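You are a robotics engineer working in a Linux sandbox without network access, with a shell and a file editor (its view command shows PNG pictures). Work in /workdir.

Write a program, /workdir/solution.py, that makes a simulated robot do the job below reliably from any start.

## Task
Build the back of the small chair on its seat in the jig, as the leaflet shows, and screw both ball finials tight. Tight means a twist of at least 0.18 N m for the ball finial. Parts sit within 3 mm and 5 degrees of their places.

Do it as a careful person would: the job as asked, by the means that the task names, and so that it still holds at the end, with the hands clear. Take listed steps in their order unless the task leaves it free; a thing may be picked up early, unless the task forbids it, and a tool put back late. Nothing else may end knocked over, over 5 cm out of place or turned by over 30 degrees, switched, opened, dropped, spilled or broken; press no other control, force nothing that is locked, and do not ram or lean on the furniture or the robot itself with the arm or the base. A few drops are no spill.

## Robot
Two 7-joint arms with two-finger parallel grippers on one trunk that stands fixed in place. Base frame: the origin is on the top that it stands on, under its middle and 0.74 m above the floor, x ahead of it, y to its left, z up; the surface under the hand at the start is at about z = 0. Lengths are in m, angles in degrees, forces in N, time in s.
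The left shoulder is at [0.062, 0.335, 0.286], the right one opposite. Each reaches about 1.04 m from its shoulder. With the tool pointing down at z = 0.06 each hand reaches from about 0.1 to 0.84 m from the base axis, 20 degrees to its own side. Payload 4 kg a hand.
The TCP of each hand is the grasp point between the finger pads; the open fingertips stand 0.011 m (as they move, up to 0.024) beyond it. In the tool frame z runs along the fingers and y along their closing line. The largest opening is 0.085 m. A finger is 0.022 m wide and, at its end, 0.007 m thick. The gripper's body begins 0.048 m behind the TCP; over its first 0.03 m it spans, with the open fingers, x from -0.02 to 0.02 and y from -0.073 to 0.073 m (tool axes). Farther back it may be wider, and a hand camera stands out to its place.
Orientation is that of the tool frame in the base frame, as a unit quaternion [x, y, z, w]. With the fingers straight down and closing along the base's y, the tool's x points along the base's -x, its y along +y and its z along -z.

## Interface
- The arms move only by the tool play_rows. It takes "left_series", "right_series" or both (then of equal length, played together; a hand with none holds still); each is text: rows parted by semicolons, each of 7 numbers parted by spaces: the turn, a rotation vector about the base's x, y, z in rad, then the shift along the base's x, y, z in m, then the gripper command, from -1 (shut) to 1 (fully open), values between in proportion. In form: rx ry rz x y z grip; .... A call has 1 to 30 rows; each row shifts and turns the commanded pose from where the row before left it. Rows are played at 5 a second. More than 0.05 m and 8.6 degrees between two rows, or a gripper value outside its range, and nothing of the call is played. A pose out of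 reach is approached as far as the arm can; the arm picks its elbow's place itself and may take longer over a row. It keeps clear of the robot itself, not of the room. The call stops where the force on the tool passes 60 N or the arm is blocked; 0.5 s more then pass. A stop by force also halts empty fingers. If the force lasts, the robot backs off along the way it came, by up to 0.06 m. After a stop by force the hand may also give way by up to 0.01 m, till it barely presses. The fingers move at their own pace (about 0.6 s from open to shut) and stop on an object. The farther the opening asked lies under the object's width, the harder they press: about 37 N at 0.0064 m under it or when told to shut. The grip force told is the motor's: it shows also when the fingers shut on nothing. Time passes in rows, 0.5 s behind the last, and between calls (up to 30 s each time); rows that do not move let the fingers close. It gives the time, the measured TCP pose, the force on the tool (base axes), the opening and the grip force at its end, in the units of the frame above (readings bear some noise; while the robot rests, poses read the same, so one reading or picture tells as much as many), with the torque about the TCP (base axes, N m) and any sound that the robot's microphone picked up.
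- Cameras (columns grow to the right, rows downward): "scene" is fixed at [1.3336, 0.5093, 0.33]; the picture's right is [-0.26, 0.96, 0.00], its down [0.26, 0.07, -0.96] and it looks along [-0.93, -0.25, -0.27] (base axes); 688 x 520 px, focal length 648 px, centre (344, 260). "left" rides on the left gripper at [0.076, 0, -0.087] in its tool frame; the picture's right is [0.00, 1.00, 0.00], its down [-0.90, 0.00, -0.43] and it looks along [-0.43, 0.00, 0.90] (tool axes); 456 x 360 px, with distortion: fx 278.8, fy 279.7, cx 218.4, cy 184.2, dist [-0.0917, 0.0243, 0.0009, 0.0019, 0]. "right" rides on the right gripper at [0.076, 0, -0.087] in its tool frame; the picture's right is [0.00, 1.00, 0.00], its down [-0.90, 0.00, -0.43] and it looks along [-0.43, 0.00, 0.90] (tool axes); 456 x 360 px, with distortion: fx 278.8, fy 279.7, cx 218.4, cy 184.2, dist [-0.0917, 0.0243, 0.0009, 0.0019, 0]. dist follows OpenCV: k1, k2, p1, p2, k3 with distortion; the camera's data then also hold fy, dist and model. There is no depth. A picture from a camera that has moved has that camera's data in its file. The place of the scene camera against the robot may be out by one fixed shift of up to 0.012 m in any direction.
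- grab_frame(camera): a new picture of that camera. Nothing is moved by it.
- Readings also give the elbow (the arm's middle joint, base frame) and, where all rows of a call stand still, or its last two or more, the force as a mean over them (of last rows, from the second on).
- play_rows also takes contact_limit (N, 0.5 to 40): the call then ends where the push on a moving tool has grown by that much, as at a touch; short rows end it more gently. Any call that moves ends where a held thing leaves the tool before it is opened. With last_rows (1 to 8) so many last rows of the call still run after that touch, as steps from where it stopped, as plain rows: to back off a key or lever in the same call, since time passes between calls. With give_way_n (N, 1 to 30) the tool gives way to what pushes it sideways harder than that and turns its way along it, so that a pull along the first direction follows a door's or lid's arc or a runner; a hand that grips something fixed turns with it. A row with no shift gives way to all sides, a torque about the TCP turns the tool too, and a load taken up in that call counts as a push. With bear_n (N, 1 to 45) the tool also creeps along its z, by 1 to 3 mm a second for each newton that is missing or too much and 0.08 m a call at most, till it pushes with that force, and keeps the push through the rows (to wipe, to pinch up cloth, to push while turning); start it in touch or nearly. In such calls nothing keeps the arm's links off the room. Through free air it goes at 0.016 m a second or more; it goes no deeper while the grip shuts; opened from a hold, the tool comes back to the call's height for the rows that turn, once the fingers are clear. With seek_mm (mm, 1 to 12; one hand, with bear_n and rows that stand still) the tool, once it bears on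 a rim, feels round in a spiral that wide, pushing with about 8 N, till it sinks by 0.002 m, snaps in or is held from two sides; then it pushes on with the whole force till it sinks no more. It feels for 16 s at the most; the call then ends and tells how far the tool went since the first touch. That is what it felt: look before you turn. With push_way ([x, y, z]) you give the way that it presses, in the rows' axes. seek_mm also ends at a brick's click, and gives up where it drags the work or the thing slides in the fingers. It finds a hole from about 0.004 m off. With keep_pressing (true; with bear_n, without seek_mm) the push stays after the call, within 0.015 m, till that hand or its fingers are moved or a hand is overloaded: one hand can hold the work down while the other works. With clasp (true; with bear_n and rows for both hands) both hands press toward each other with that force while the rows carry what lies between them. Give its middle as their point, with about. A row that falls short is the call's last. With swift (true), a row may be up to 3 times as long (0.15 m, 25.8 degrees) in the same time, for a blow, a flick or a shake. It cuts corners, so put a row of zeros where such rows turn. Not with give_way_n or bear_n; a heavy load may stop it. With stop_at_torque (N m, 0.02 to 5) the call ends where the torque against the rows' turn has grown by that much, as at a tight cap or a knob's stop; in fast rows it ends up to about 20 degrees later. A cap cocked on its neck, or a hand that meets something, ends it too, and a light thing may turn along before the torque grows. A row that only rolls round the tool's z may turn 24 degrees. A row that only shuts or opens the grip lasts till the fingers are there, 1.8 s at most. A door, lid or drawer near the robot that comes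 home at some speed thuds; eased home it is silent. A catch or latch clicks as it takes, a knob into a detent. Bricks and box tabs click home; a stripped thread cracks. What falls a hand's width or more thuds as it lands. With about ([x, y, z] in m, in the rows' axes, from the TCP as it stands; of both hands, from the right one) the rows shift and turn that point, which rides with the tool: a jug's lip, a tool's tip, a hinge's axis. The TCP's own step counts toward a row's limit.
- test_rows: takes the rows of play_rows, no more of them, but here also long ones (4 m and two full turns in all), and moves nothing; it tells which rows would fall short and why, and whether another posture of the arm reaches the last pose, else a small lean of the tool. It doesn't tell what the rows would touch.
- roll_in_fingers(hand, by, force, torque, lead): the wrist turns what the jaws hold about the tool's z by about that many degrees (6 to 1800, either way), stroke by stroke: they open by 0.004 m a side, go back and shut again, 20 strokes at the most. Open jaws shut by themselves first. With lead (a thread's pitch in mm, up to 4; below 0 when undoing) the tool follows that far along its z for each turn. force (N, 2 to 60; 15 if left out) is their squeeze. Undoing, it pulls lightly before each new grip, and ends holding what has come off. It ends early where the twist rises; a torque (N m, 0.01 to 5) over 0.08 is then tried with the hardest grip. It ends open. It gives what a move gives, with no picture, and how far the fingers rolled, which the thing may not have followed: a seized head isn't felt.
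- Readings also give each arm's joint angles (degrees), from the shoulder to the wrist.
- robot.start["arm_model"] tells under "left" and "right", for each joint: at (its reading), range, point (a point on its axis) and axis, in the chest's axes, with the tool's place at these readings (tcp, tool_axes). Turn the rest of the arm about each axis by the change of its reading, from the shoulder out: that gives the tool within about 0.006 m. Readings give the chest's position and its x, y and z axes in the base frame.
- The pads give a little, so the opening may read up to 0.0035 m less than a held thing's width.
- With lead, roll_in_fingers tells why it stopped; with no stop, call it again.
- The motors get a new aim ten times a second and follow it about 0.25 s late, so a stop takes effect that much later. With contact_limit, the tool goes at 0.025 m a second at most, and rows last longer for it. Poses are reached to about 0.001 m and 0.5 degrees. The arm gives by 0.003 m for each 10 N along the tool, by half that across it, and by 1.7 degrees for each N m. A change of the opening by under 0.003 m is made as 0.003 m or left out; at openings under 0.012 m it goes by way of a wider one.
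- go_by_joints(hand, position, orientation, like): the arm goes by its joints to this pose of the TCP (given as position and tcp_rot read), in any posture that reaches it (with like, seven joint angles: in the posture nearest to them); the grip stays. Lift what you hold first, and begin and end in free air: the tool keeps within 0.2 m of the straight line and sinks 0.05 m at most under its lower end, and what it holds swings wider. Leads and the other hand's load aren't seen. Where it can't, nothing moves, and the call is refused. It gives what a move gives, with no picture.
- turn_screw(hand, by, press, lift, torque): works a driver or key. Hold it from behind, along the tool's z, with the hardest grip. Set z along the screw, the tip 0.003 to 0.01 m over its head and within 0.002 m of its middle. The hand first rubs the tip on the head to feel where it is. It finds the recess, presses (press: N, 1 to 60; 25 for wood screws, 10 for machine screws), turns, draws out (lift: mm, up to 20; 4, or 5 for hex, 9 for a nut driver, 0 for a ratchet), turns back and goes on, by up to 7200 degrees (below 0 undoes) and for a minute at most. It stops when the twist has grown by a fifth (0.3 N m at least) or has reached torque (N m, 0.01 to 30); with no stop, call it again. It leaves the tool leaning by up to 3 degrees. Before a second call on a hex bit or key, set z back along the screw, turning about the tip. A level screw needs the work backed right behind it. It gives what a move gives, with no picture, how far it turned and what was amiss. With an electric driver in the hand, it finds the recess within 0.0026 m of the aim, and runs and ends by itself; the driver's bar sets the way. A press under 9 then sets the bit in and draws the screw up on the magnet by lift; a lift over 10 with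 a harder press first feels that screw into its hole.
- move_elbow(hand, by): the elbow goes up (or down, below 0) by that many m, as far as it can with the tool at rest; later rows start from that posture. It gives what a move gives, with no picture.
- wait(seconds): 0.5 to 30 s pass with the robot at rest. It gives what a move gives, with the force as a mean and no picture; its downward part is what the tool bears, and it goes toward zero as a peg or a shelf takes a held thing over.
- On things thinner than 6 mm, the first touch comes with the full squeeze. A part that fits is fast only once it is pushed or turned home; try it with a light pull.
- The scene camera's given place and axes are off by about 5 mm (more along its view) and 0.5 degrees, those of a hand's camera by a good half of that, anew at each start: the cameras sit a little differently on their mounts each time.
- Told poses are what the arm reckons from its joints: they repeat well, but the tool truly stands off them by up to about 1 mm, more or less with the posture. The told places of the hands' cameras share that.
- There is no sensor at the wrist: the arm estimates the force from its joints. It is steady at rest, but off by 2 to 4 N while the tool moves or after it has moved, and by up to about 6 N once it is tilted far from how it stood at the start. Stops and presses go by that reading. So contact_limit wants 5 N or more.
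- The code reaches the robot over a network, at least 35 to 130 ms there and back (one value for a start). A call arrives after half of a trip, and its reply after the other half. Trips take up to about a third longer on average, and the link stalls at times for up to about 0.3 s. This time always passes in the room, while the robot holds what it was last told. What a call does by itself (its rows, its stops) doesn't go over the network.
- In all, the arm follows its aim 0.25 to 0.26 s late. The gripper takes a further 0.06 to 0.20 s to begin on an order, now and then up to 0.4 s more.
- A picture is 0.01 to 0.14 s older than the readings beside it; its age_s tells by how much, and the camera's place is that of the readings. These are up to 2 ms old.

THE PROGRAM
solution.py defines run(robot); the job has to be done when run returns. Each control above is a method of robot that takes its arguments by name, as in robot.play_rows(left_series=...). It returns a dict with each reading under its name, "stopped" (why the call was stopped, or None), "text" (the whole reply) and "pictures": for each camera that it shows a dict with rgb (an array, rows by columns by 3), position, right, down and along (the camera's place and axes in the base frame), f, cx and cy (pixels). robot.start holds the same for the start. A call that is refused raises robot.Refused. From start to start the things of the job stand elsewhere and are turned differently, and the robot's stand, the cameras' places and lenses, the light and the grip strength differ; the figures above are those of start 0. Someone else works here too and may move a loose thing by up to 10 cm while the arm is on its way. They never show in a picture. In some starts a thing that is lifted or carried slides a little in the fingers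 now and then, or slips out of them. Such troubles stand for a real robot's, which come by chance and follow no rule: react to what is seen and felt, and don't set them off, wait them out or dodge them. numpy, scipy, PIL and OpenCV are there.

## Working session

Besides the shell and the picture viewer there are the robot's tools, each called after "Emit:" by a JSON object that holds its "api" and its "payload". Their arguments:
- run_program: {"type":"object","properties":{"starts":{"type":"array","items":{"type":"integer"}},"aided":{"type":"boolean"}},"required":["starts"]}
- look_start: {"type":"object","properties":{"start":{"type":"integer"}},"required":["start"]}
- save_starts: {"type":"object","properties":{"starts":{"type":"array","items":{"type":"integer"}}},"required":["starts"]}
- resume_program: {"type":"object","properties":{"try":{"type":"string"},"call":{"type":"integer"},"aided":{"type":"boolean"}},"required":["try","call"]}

Start 0 reads:
t: 0.0
left_position: [0.4582, 0.4282, 0.2858]
left_tcp_rot: [0.0, 1.0, 0.0, 0.0]
left_force: [0.0, 0.0, 0.0]
left_ft_torque: [0.0, 0.0, 0.0]
left_width: 0.0852
left_grip_force: 0.2
left_joint angles: [25.8, 20.1, 55.1, 94.0, -17.0, 74.8, -147.8]
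left_elbow: [0.1981, 0.272, 0.679]
right_position: [0.3752, -0.0289, 0.2853]
right_tcp_rot: [-0.001, 1.0, 0.0, 0.0]
right_force: [0.0, 0.0, 0.0]
right_ft_torque: [0.0, 0.0, 0.0]
right_width: 0.0852
right_grip_force: 0.1
right_joint angles: [39.5, 18.8, -5.7, 87.8, 2.0, 73.4, 134.7]
right_elbow: [0.1681, -0.2478, 0.684]
chest position: [0.0001, -0.0001, 0.2858]
chest axes: [[1.0, 0.0, 0.0], [0.0, 1.0, 0.0], [0.0, 0.0, 1.0]]
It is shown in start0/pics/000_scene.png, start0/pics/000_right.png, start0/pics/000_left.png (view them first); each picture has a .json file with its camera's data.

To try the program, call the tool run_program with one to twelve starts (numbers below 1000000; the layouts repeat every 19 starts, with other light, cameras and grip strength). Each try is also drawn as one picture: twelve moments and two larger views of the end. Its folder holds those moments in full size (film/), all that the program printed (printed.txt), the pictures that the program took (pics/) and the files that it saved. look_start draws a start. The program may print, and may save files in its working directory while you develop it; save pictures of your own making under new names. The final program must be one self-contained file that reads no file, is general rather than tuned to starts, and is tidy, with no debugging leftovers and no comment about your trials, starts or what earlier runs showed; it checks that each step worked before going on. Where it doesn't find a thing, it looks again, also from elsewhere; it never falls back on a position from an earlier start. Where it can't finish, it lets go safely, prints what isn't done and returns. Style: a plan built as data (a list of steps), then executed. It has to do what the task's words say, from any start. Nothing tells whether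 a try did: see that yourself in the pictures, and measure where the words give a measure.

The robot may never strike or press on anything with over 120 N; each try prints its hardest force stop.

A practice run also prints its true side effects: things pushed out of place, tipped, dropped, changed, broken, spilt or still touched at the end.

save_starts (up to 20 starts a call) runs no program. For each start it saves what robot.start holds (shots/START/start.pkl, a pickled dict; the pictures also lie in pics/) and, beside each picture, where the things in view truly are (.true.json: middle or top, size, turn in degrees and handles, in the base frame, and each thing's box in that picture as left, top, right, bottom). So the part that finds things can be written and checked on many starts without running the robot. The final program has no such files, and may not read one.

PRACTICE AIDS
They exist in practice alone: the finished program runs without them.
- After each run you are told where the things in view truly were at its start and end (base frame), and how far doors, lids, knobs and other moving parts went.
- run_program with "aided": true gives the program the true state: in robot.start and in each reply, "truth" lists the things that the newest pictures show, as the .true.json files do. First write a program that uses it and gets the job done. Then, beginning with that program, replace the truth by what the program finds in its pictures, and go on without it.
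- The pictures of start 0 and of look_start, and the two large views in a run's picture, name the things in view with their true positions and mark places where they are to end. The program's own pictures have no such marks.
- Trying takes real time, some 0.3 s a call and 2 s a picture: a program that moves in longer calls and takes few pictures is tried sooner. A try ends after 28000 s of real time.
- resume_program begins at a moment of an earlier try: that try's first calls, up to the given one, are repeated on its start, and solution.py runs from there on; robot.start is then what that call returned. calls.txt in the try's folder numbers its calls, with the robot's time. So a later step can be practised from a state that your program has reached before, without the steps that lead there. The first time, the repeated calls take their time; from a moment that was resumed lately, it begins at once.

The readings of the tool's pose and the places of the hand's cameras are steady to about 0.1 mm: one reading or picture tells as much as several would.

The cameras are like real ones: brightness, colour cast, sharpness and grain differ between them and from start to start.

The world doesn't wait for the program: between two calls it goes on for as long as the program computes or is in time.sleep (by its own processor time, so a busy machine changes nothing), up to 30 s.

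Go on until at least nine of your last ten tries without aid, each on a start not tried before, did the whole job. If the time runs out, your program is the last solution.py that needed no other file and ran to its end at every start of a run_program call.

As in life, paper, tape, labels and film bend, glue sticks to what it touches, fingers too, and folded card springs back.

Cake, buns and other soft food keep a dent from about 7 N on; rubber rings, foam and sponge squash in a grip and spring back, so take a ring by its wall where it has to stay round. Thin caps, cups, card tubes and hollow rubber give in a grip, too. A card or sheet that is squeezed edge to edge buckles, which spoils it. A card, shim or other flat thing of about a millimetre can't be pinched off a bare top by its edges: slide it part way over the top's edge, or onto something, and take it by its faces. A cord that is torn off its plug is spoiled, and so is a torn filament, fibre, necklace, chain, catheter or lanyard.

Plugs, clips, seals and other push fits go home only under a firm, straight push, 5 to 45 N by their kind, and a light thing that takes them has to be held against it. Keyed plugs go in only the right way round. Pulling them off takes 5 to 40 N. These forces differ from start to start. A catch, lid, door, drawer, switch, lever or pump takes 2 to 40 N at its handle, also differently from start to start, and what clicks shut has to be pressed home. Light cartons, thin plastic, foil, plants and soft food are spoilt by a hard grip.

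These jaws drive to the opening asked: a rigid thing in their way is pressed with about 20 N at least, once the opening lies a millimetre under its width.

```bash
cd /workdir; ls -laR . | head -50; cat start0/pics/*.json; nproc; free -g; python3 -c "import cv2, scipy, numpy; print(cv2.__version__, scipy.__version__, numpy.__version__)"
```

```text
.:
total 16
drwxr-xr-x  4 agent agent 4096 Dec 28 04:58 .
drwxr-xr-x 22 root  root  4096 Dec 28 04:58 ..
drwxr-xr-x  2 agent agent 4096 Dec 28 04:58 pics
drwxr-xr-x  3 agent agent 4096 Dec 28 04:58 start0

./pics:
total 8
drwxr-xr-x 2 agent agent 4096 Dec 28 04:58 .
drwxr-xr-x 4 agent agent 4096 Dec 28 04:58 ..

./start0:
total 12
drwxr-xr-x 3 agent agent 4096 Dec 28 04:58 .
drwxr-xr-x 4 agent agent 4096 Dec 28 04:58 ..
drwxr-xr-x 2 agent agent 4096 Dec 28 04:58 pics

./start0/pics:
total 972
drwxr-xr-x 2 agent agent   4096 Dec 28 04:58 .
drwxr-xr-x 3 agent agent   4096 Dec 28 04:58 ..
-rw-r--r-- 1 agent agent    275 Jan  1  1970 000_left.json
-rw-r--r-- 1 agent agent 271932 Jan  1  1970 000_left.png
-rw-r--r-- 1 agent agent    275 Jan  1  1970 000_right.json
-rw-r--r-- 1 agent agent 205076 Jan  1  1970 000_right.png
-rw-r--r-- 1 agent agent    195 Jan  1  1970 000_scene.json
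-rw-r--r-- 1 agent agent 489382 Jan  1  1970 000_scene.png
{"position": [0.3822, 0.4291, 0.3724], "right": [-0.0006, 1.0, -0.0023], "down": [0.9031, 0.0016, 0.4294], "along": [0.4294, -0.0018, -0.9031], "f": 278.8, "cx": 218.4, "cy": 184.2, "fy": 279.7, "dist": [-0.0917, 0.0243, 0.0009, 0.0019, 0], "model": "radial", "age_s": 0.031}{"position": [0.2997, -0.029, 0.3713], "right": [-0.0023, 1.0, -0.0026], "down": [0.9031, 0.0033, 0.4295], "along": [0.4295, -0.0014, -0.9031], "f": 278.8, "cx": 218.4, "cy": 184.2, "fy": 279.7, "dist": [-0.0917, 0.0243, 0.0009, 0.0019, 0], "model": "radial", "age_s": 0.056}{"position": [1.3336, 0.5093, 0.33], "right": [-0.2644, 0.9644, 0.0], "down": [0.257, 0.0705, -0.9638], "along": [-0.9295, -0.2549, -0.2665], "f": 647.9, "cx": 344.0, "cy": 260.0, "age_s": 0.071}2
               total        used        free      shared  buff/cache   available
Mem:               3           0           3           0           0           3
Swap:              0           0           0
4.12.0 1.16.1 2.3.5
```

View /workdir/start0/pics/000_scene.png

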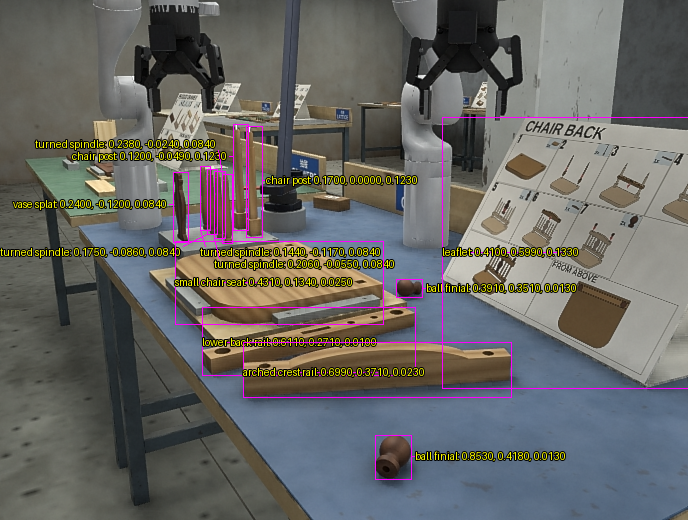

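View /workdir/start0/pics/000_right.png

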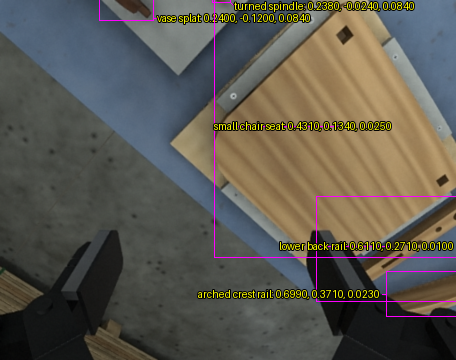

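View /workdir/start0/pics/000_left.png

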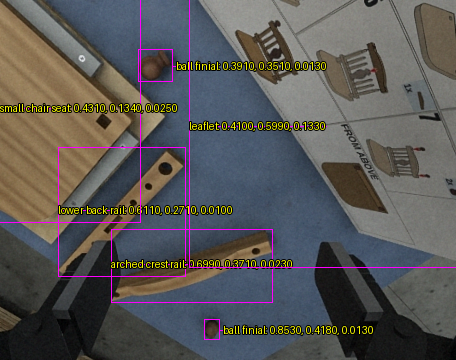

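Emit:
{"api": "save_starts", "payload": {"starts": [0,1,2,3,4,5,6,7,8,9,10,11,12,13,14,15,16,17,18]}}

```text
shots/0: start.pkl, pics/000_scene.true.json, pics/000_right.true.json, pics/000_left.true.json
shots/1: start.pkl, pics/000_scene.true.json, pics/000_right.true.json, pics/000_left.true.json
shots/2: start.pkl, pics/000_scene.true.json, pics/000_right.true.json, pics/000_left.true.json
shots/3: start.pkl, pics/000_scene.true.json, pics/000_right.true.json, pics/000_left.true.json
shots/4: start.pkl, pics/000_scene.true.json, pics/000_right.true.json, pics/000_left.true.json
shots/5: start.pkl, pics/000_scene.true.json, pics/000_right.true.json, pics/000_left.true.json
shots/6: start.pkl, pics/000_scene.true.json, pics/000_right.true.json, pics/000_left.true.json
shots/7: start.pkl, pics/000_scene.true.json, pics/000_right.true.json, pics/000_left.true.json
shots/8: start.pkl, pics/000_scene.true.json, pics/000_right.true.json, pics/000_left.true.json
shots/9: start.pkl, pics/000_scene.true.json, pics/000_right.true.json, pics/000_left.true.json
shots/10: start.pkl, pics/000_scene.true.json, pics/000_right.true.json, pics/000_left.true.json
shots/11: start.pkl, pics/000_scene.true.json, pics/000_right.true.json, pics/000_left.true.json
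shots/12: start.pkl, pics/000_scene.true.json, pics/000_right.true.json, pics/000_left.true.json
shots/13: start.pkl, pics/000_scene.true.json, pics/000_right.true.json, pics/000_left.true.json
shots/14: start.pkl, pics/000_scene.true.json, pics/000_right.true.json, pics/000_left.true.json
shots/15: start.pkl, pics/000_scene.true.json, pics/000_right.true.json, pics/000_left.true.json
shots/16: start.pkl, pics/000_scene.true.json, pics/000_right.true.json, pics/000_left.true.json
shots/17: start.pkl, pics/000_scene.true.json, pics/000_right.true.json, pics/000_left.true.json
shots/18: start.pkl, pics/000_scene.true.json, pics/000_right.true.json, pics/000_left.true.json
```

Emit:
{"api": "look_start", "payload": {"start": 1}}

```text
t: 0.0
left_position: [0.4285, 0.334, 0.3265]
left_tcp_rot: [0.0, 1.0, -0.001, 0.0]
left_force: [0.0, 0.0, 0.0]
left_ft_torque: [0.0, 0.0, 0.0]
left_width: 0.0851
left_grip_force: 0.1
left_joint angles: [121.0, -41.1, 76.8, 95.4, 39.9, 94.5, 135.5]
left_elbow: [0.2089, 0.5579, 0.6068]
right_position: [0.3758, -0.0109, 0.3418]
right_tcp_rot: [0.0, 1.0, 0.0, 0.001]
right_force: [0.0, 0.0, 0.0]
right_ft_torque: [0.0, 0.0, 0.0]
right_width: 0.0851
right_grip_force: 0.1
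right_joint angles: [46.6, 18.9, 2.2, 77.1, -0.7, 84.0, 135.5]
right_elbow: [0.157, -0.2348, 0.6839]
chest position: [0.0001, 0.0001, 0.2857]
chest axes: [[1.0, -0.0002, 0.0], [0.0002, 1.0, 0.0], [0.0, 0.0, 1.0]]
pictures: runs/002_start1/pics/000_scene.png, runs/002_start1/pics/000_right.png, runs/002_start1/pics/000_left.png
```

```bash
cd /workdir; ls shots/0 shots/0/pics; python3 -m json.tool shots/0/pics/000_scene.true.json --compact; python3 -c "
import pickle
d=pickle.load(open('shots/0/start.pkl','rb'))
for k,v in d.items():
    if k!='pictures': print(k,':',v)
print({k:{kk:(vv if kk!='rgb' else vv.shape) for kk,vv in v.items()} for k,v in d['pictures'].items()})
"
```

```text
shots/0:
pics
start.pkl

shots/0/pics:
000_left.json
000_left.png
000_left.true.json
000_right.json
000_right.png
000_right.true.json
000_scene.json
000_scene.png
000_scene.true.json
{"time_s":0.0,"things":[{"name":"chair post","centre":[0.12,-0.049,0.123],"size":[0.024,0.024,0.233],"yaw":45.0,"tilt":0,"foot_top_z":[0.006,0.239],"box":[233,124,248,230]},{"name":"chair post","centre":[0.17,0.0,0.123],"size":[0.024,0.024,0.233],"yaw":45.0,"tilt":0,"foot_top_z":[0.006,0.239],"box":[246,126,262,237]},{"name":"lower back rail","centre":[0.611,0.271,0.01],"size":[0.29,0.03,0.02],"yaw":-44.0,"tilt":0,"foot_top_z":[0.0,0.02],"box":[202,307,415,375]},{"name":"turned spindle","centre":[0.144,-0.117,0.084],"size":[0.017,0.017,0.143],"yaw":45.0,"tilt":0,"foot_top_z":[0.012,0.155],"box":[200,166,210,230]},{"name":"turned spindle","centre":[0.175,-0.086,0.084],"size":[0.017,0.017,0.143],"yaw":45.0,"tilt":0,"foot_top_z":[0.012,0.155],"box":[207,169,217,234]},{"name":"turned spindle","centre":[0.206,-0.055,0.084],"size":[0.017,0.017,0.143],"yaw":45.0,"tilt":0,"foot_top_z":[0.012,0.155],"box":[214,171,225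,238]},{"name":"turned spindle","centre":[0.238,-0.024,0.084],"size":[0.017,0.017,0.143],"yaw":45.0,"tilt":0,"foot_top_z":[0.012,0.155],"box":[222,174,232,243]},{"name":"vase splat","centre":[0.24,-0.12,0.084],"size":[0.056,0.008,0.143],"yaw":45.0,"tilt":0,"foot_top_z":[0.012,0.155],"box":[173,172,188,242]},{"name":"arched crest rail","centre":[0.699,0.371,0.023],"size":[0.296,0.022,0.046],"yaw":-67.0,"tilt":0,"foot_top_z":[0.0,0.046],"box":[243,342,511,397]},{"name":"ball finial","centre":[0.853,0.418,0.013],"size":[0.027,0.026,0.038],"yaw":-98.0,"tilt":83,"foot_top_z":[-0.002,0.028],"box":[375,435,411,479]},{"name":"ball finial","centre":[0.391,0.351,0.013],"size":[0.027,0.026,0.038],"yaw":32.0,"tilt":83,"foot_top_z":[-0.002,0.028],"box":[396,279,422,297]},{"name":"leaflet","centre":[0.41,0.599,0.133],"size":[0.42,0.193,0.265],"yaw":39.0,"tilt":0,"foot_top_z":[0.0,0.265],"box":[442,117,688,388]},{"name":"small chair seat","centre":[0.431,0.134,0.025],"size":[0.3,0.24,0.025],"yaw":45.0,"tilt":0,"foot_top_z":[0.012,0.037],"box":[175,241,383,324]}]}
stopped : None
text : t: 0.0
left_position: [0.4582, 0.4282, 0.2858]
left_tcp_rot: [0.0, 1.0, 0.0, 0.0]
left_force: [0.0, 0.0, 0.0]
left_ft_torque: [0.0, 0.0, 0.0]
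left_width: 0.0852
left_grip_force: 0.2
left_joint angles: [25.8, 20.1, 55.1, 94.0, -17.0, 74.8, -147.8]
left_elbow: [0.1981, 0.272, 0.679]
right_position: [0.3752, -0.0289, 0.2853]
right_tcp_rot: [-0.001, 1.0, 0.0, 0.0]
right_force: [0.0, 0.0, 0.0]
right_ft_torque: [0.0, 0.0, 0.0]
right_width: 0.0852
right_grip_force: 0.1
right_joint angles: [39.5, 18.8, -5.7, 87.8, 2.0, 73.4, 134.7]
right_elbow: [0.1681, -0.2478, 0.684]
chest position: [0.0001, -0.0001, 0.2858]
chest axes: [[1.0, 0.0, 0.0], [0.0, 1.0, 0.0], [0.0, 0.0, 1.0]]
t : 0.0
left_position : [0.4582, 0.4282, 0.2858]
left_tcp_rot : [0.0, 1.0, 0.0, 0.0]
left_force : [0.0, 0.0, 0.0]
left_ft_torque : [0.0, 0.0, 0.0]
left_width : 0.0852
left_grip_force : 0.2
left_joint angles : [25.8, 20.1, 55.1, 94.0, -17.0, 74.8, -147.8]
left_elbow : [0.1981, 0.272, 0.679]
right_position : [0.3752, -0.0289, 0.2853]
right_tcp_rot : [-0.001, 1.0, 0.0, 0.0]
right_force : [0.0, 0.0, 0.0]
right_ft_torque : [0.0, 0.0, 0.0]
right_width : 0.0852
right_grip_force : 0.1
right_joint angles : [39.5, 18.8, -5.7, 87.8, 2.0, 73.4, 134.7]
right_elbow : [0.1681, -0.2478, 0.684]
chest position : [0.0001, -0.0001, 0.2858]
chest axes : [[1.0, 0.0, 0.0], [0.0, 1.0, 0.0], [0.0, 0.0, 1.0]]
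arm_model : {'left': {'at': [25.81, 20.11, 55.14, 93.99, -17.01, 74.82, -147.78], 'range': [[-175.0, 175.0], [-126.0, 126.0], [-175.0, 175.0], [2.0, 145.0], [-175.0, 175.0], [-117.0, 117.0], [-175.0, 175.0]], 'point': [[0.06, 0.33, -0.1283], [0.0623, 0.3348, 0.0], [0.1302, 0.3091, 0.1976], [0.1982, 0.2722, 0.3934], [0.3713, 0.374, 0.3371], [0.4579, 0.4283, 0.3094], [0.4581, 0.4282, 0.142]], 'axis': [[0.0, 0.0, -1.0], [0.4353, 0.9003, 0.0], [0.3095, -0.1497, 0.9391], [-0.4449, 0.85, 0.2821], [0.8168, 0.5143, -0.2613], [-0.5329, 0.8462, -0.0003], [0.0006, 0.0001, -1.0]], 'slides': [False, False, False, False, False, False, False], 'tcp': [0.4582, 0.4282, -0.0001], 'tool_axes': [[-1.0, 0.0003, -0.0006], [0.0003, 1.0, 0.0001], [0.0006, 0.0001, -1.0]]}, 'right': {'at': [39.45, 18.84, -5.7, 87.79, 1.96, 73.44, 134.66], 'range': [[-175.0, 175.0], [-126.0, 126.0], [-175.0, 175.0], [2.0, 145.0], [-175.0, 175.0], [-117.0, 117.0], [-175.0, 175.0]], 'point': [[0.06, -0.33, -0.1283], [0.0634, -0.3342, 0.0], [0.1199, -0.2959, 0.1991], [0.1679, -0.2482, 0.3985], [0.3037, -0.1014, 0.3393], [0.3749, -0.029, 0.3092], [0.3749, -0.0289, 0.1417]], 'axis': [[0.0, 0.0, 1.0], [-0.6355, 0.7721, 0.0], [-0.2494, -0.2052, -0.9464], [-0.7049, 0.7086, 0.0321], [-0.6731, -0.6826, 0.2847], [-0.7121, 0.702, -0.0006], [-0.0007, 0.0002, 1.0]], 'slides': [False, False, False, False, False, False, False], 'tcp': [0.375, -0.0289, -0.0003], 'tool_axes': [[-1.0, -0.0011, -0.0007], [-0.0011, 1.0, -0.0002], [0.0007, -0.0002, -1.0]]}}
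{'scene': {'position': array([1.3336, 0.5093, 0.33  ]), 'right': array([-0.2644,  0.9644,  0.    ]), 'down': array([ 0.257 ,  0.0705, -0.9638]), 'along': array([-0.9295, -0.2549, -0.2665]), 'f': 647.9, 'cx': 344.0, 'cy': 260.0, 'age_s': 0.071, 'rgb': (520, 688, 3)}, 'right': {'position': array([ 0.2997, -0.029 ,  0.3713]), 'right': array([-0.0023,  1.    , -0.0026]), 'down': array([0.9031, 0.0033, 0.4295]), 'along': array([ 0.4295, -0.0014, -0.9031]), 'f': 278.8, 'cx': 218.4, 'cy': 184.2, 'fy': 279.7, 'dist': array([-0.0917,  0.0243,  0.0009,  0.0019,  0.    ]), 'model': 'radial', 'age_s': 0.056, 'rgb': (360, 456, 3)}, 'left': {'position': array([0.3822, 0.4291, 0.3724]), 'right': array([-6.0e-04,  1.0e+00, -2.3e-03]), 'down': array([0.9031, 0.0016, 0.4294]), 'along': array([ 0.4294, -0.0018, -0.9031]), 'f': 278.8, 'cx': 218.4, 'cy': 184.2, 'fy': 279.7, 'dist': array([-0.0917,  0.0243,  0.0009,  0.0019,  0.    ]), 'model': 'radial', 'age_s': 0.031, 'rgb': (360, 456, 3)}}
```

```bash
cd /workdir; python3 -c "
from PIL import Image
for g in range(0,19,6):
    W=Image.new('RGB',(688*3,520*2))
    for i,s in enumerate(range(g,min(g+6,19))):
        W.paste(Image.open(f'shots/{s}/pics/000_scene.png'),((i%3)*688,(i//3)*520))
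    W.save(f'/tmp/sc{g}.png')
"
```

```text
(no output)
```

View /tmp/sc0.png

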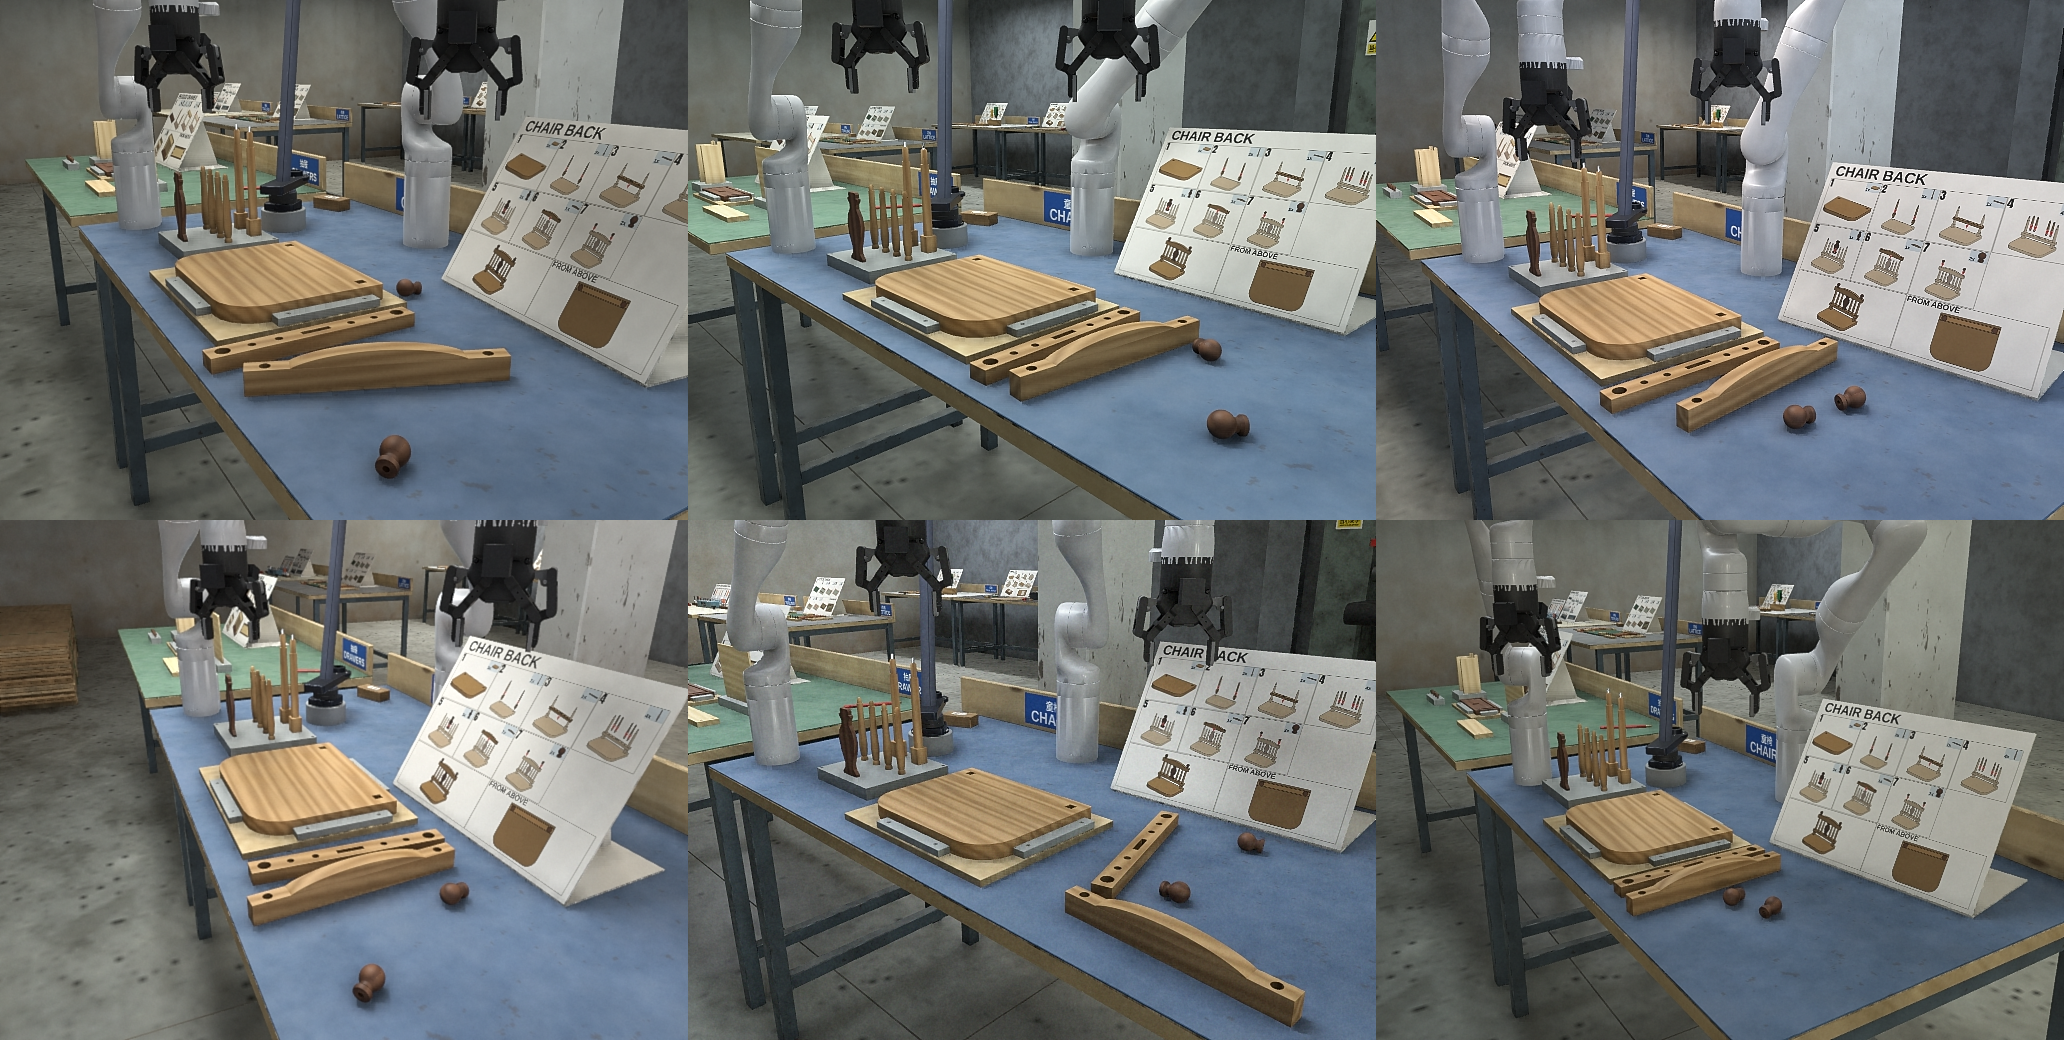

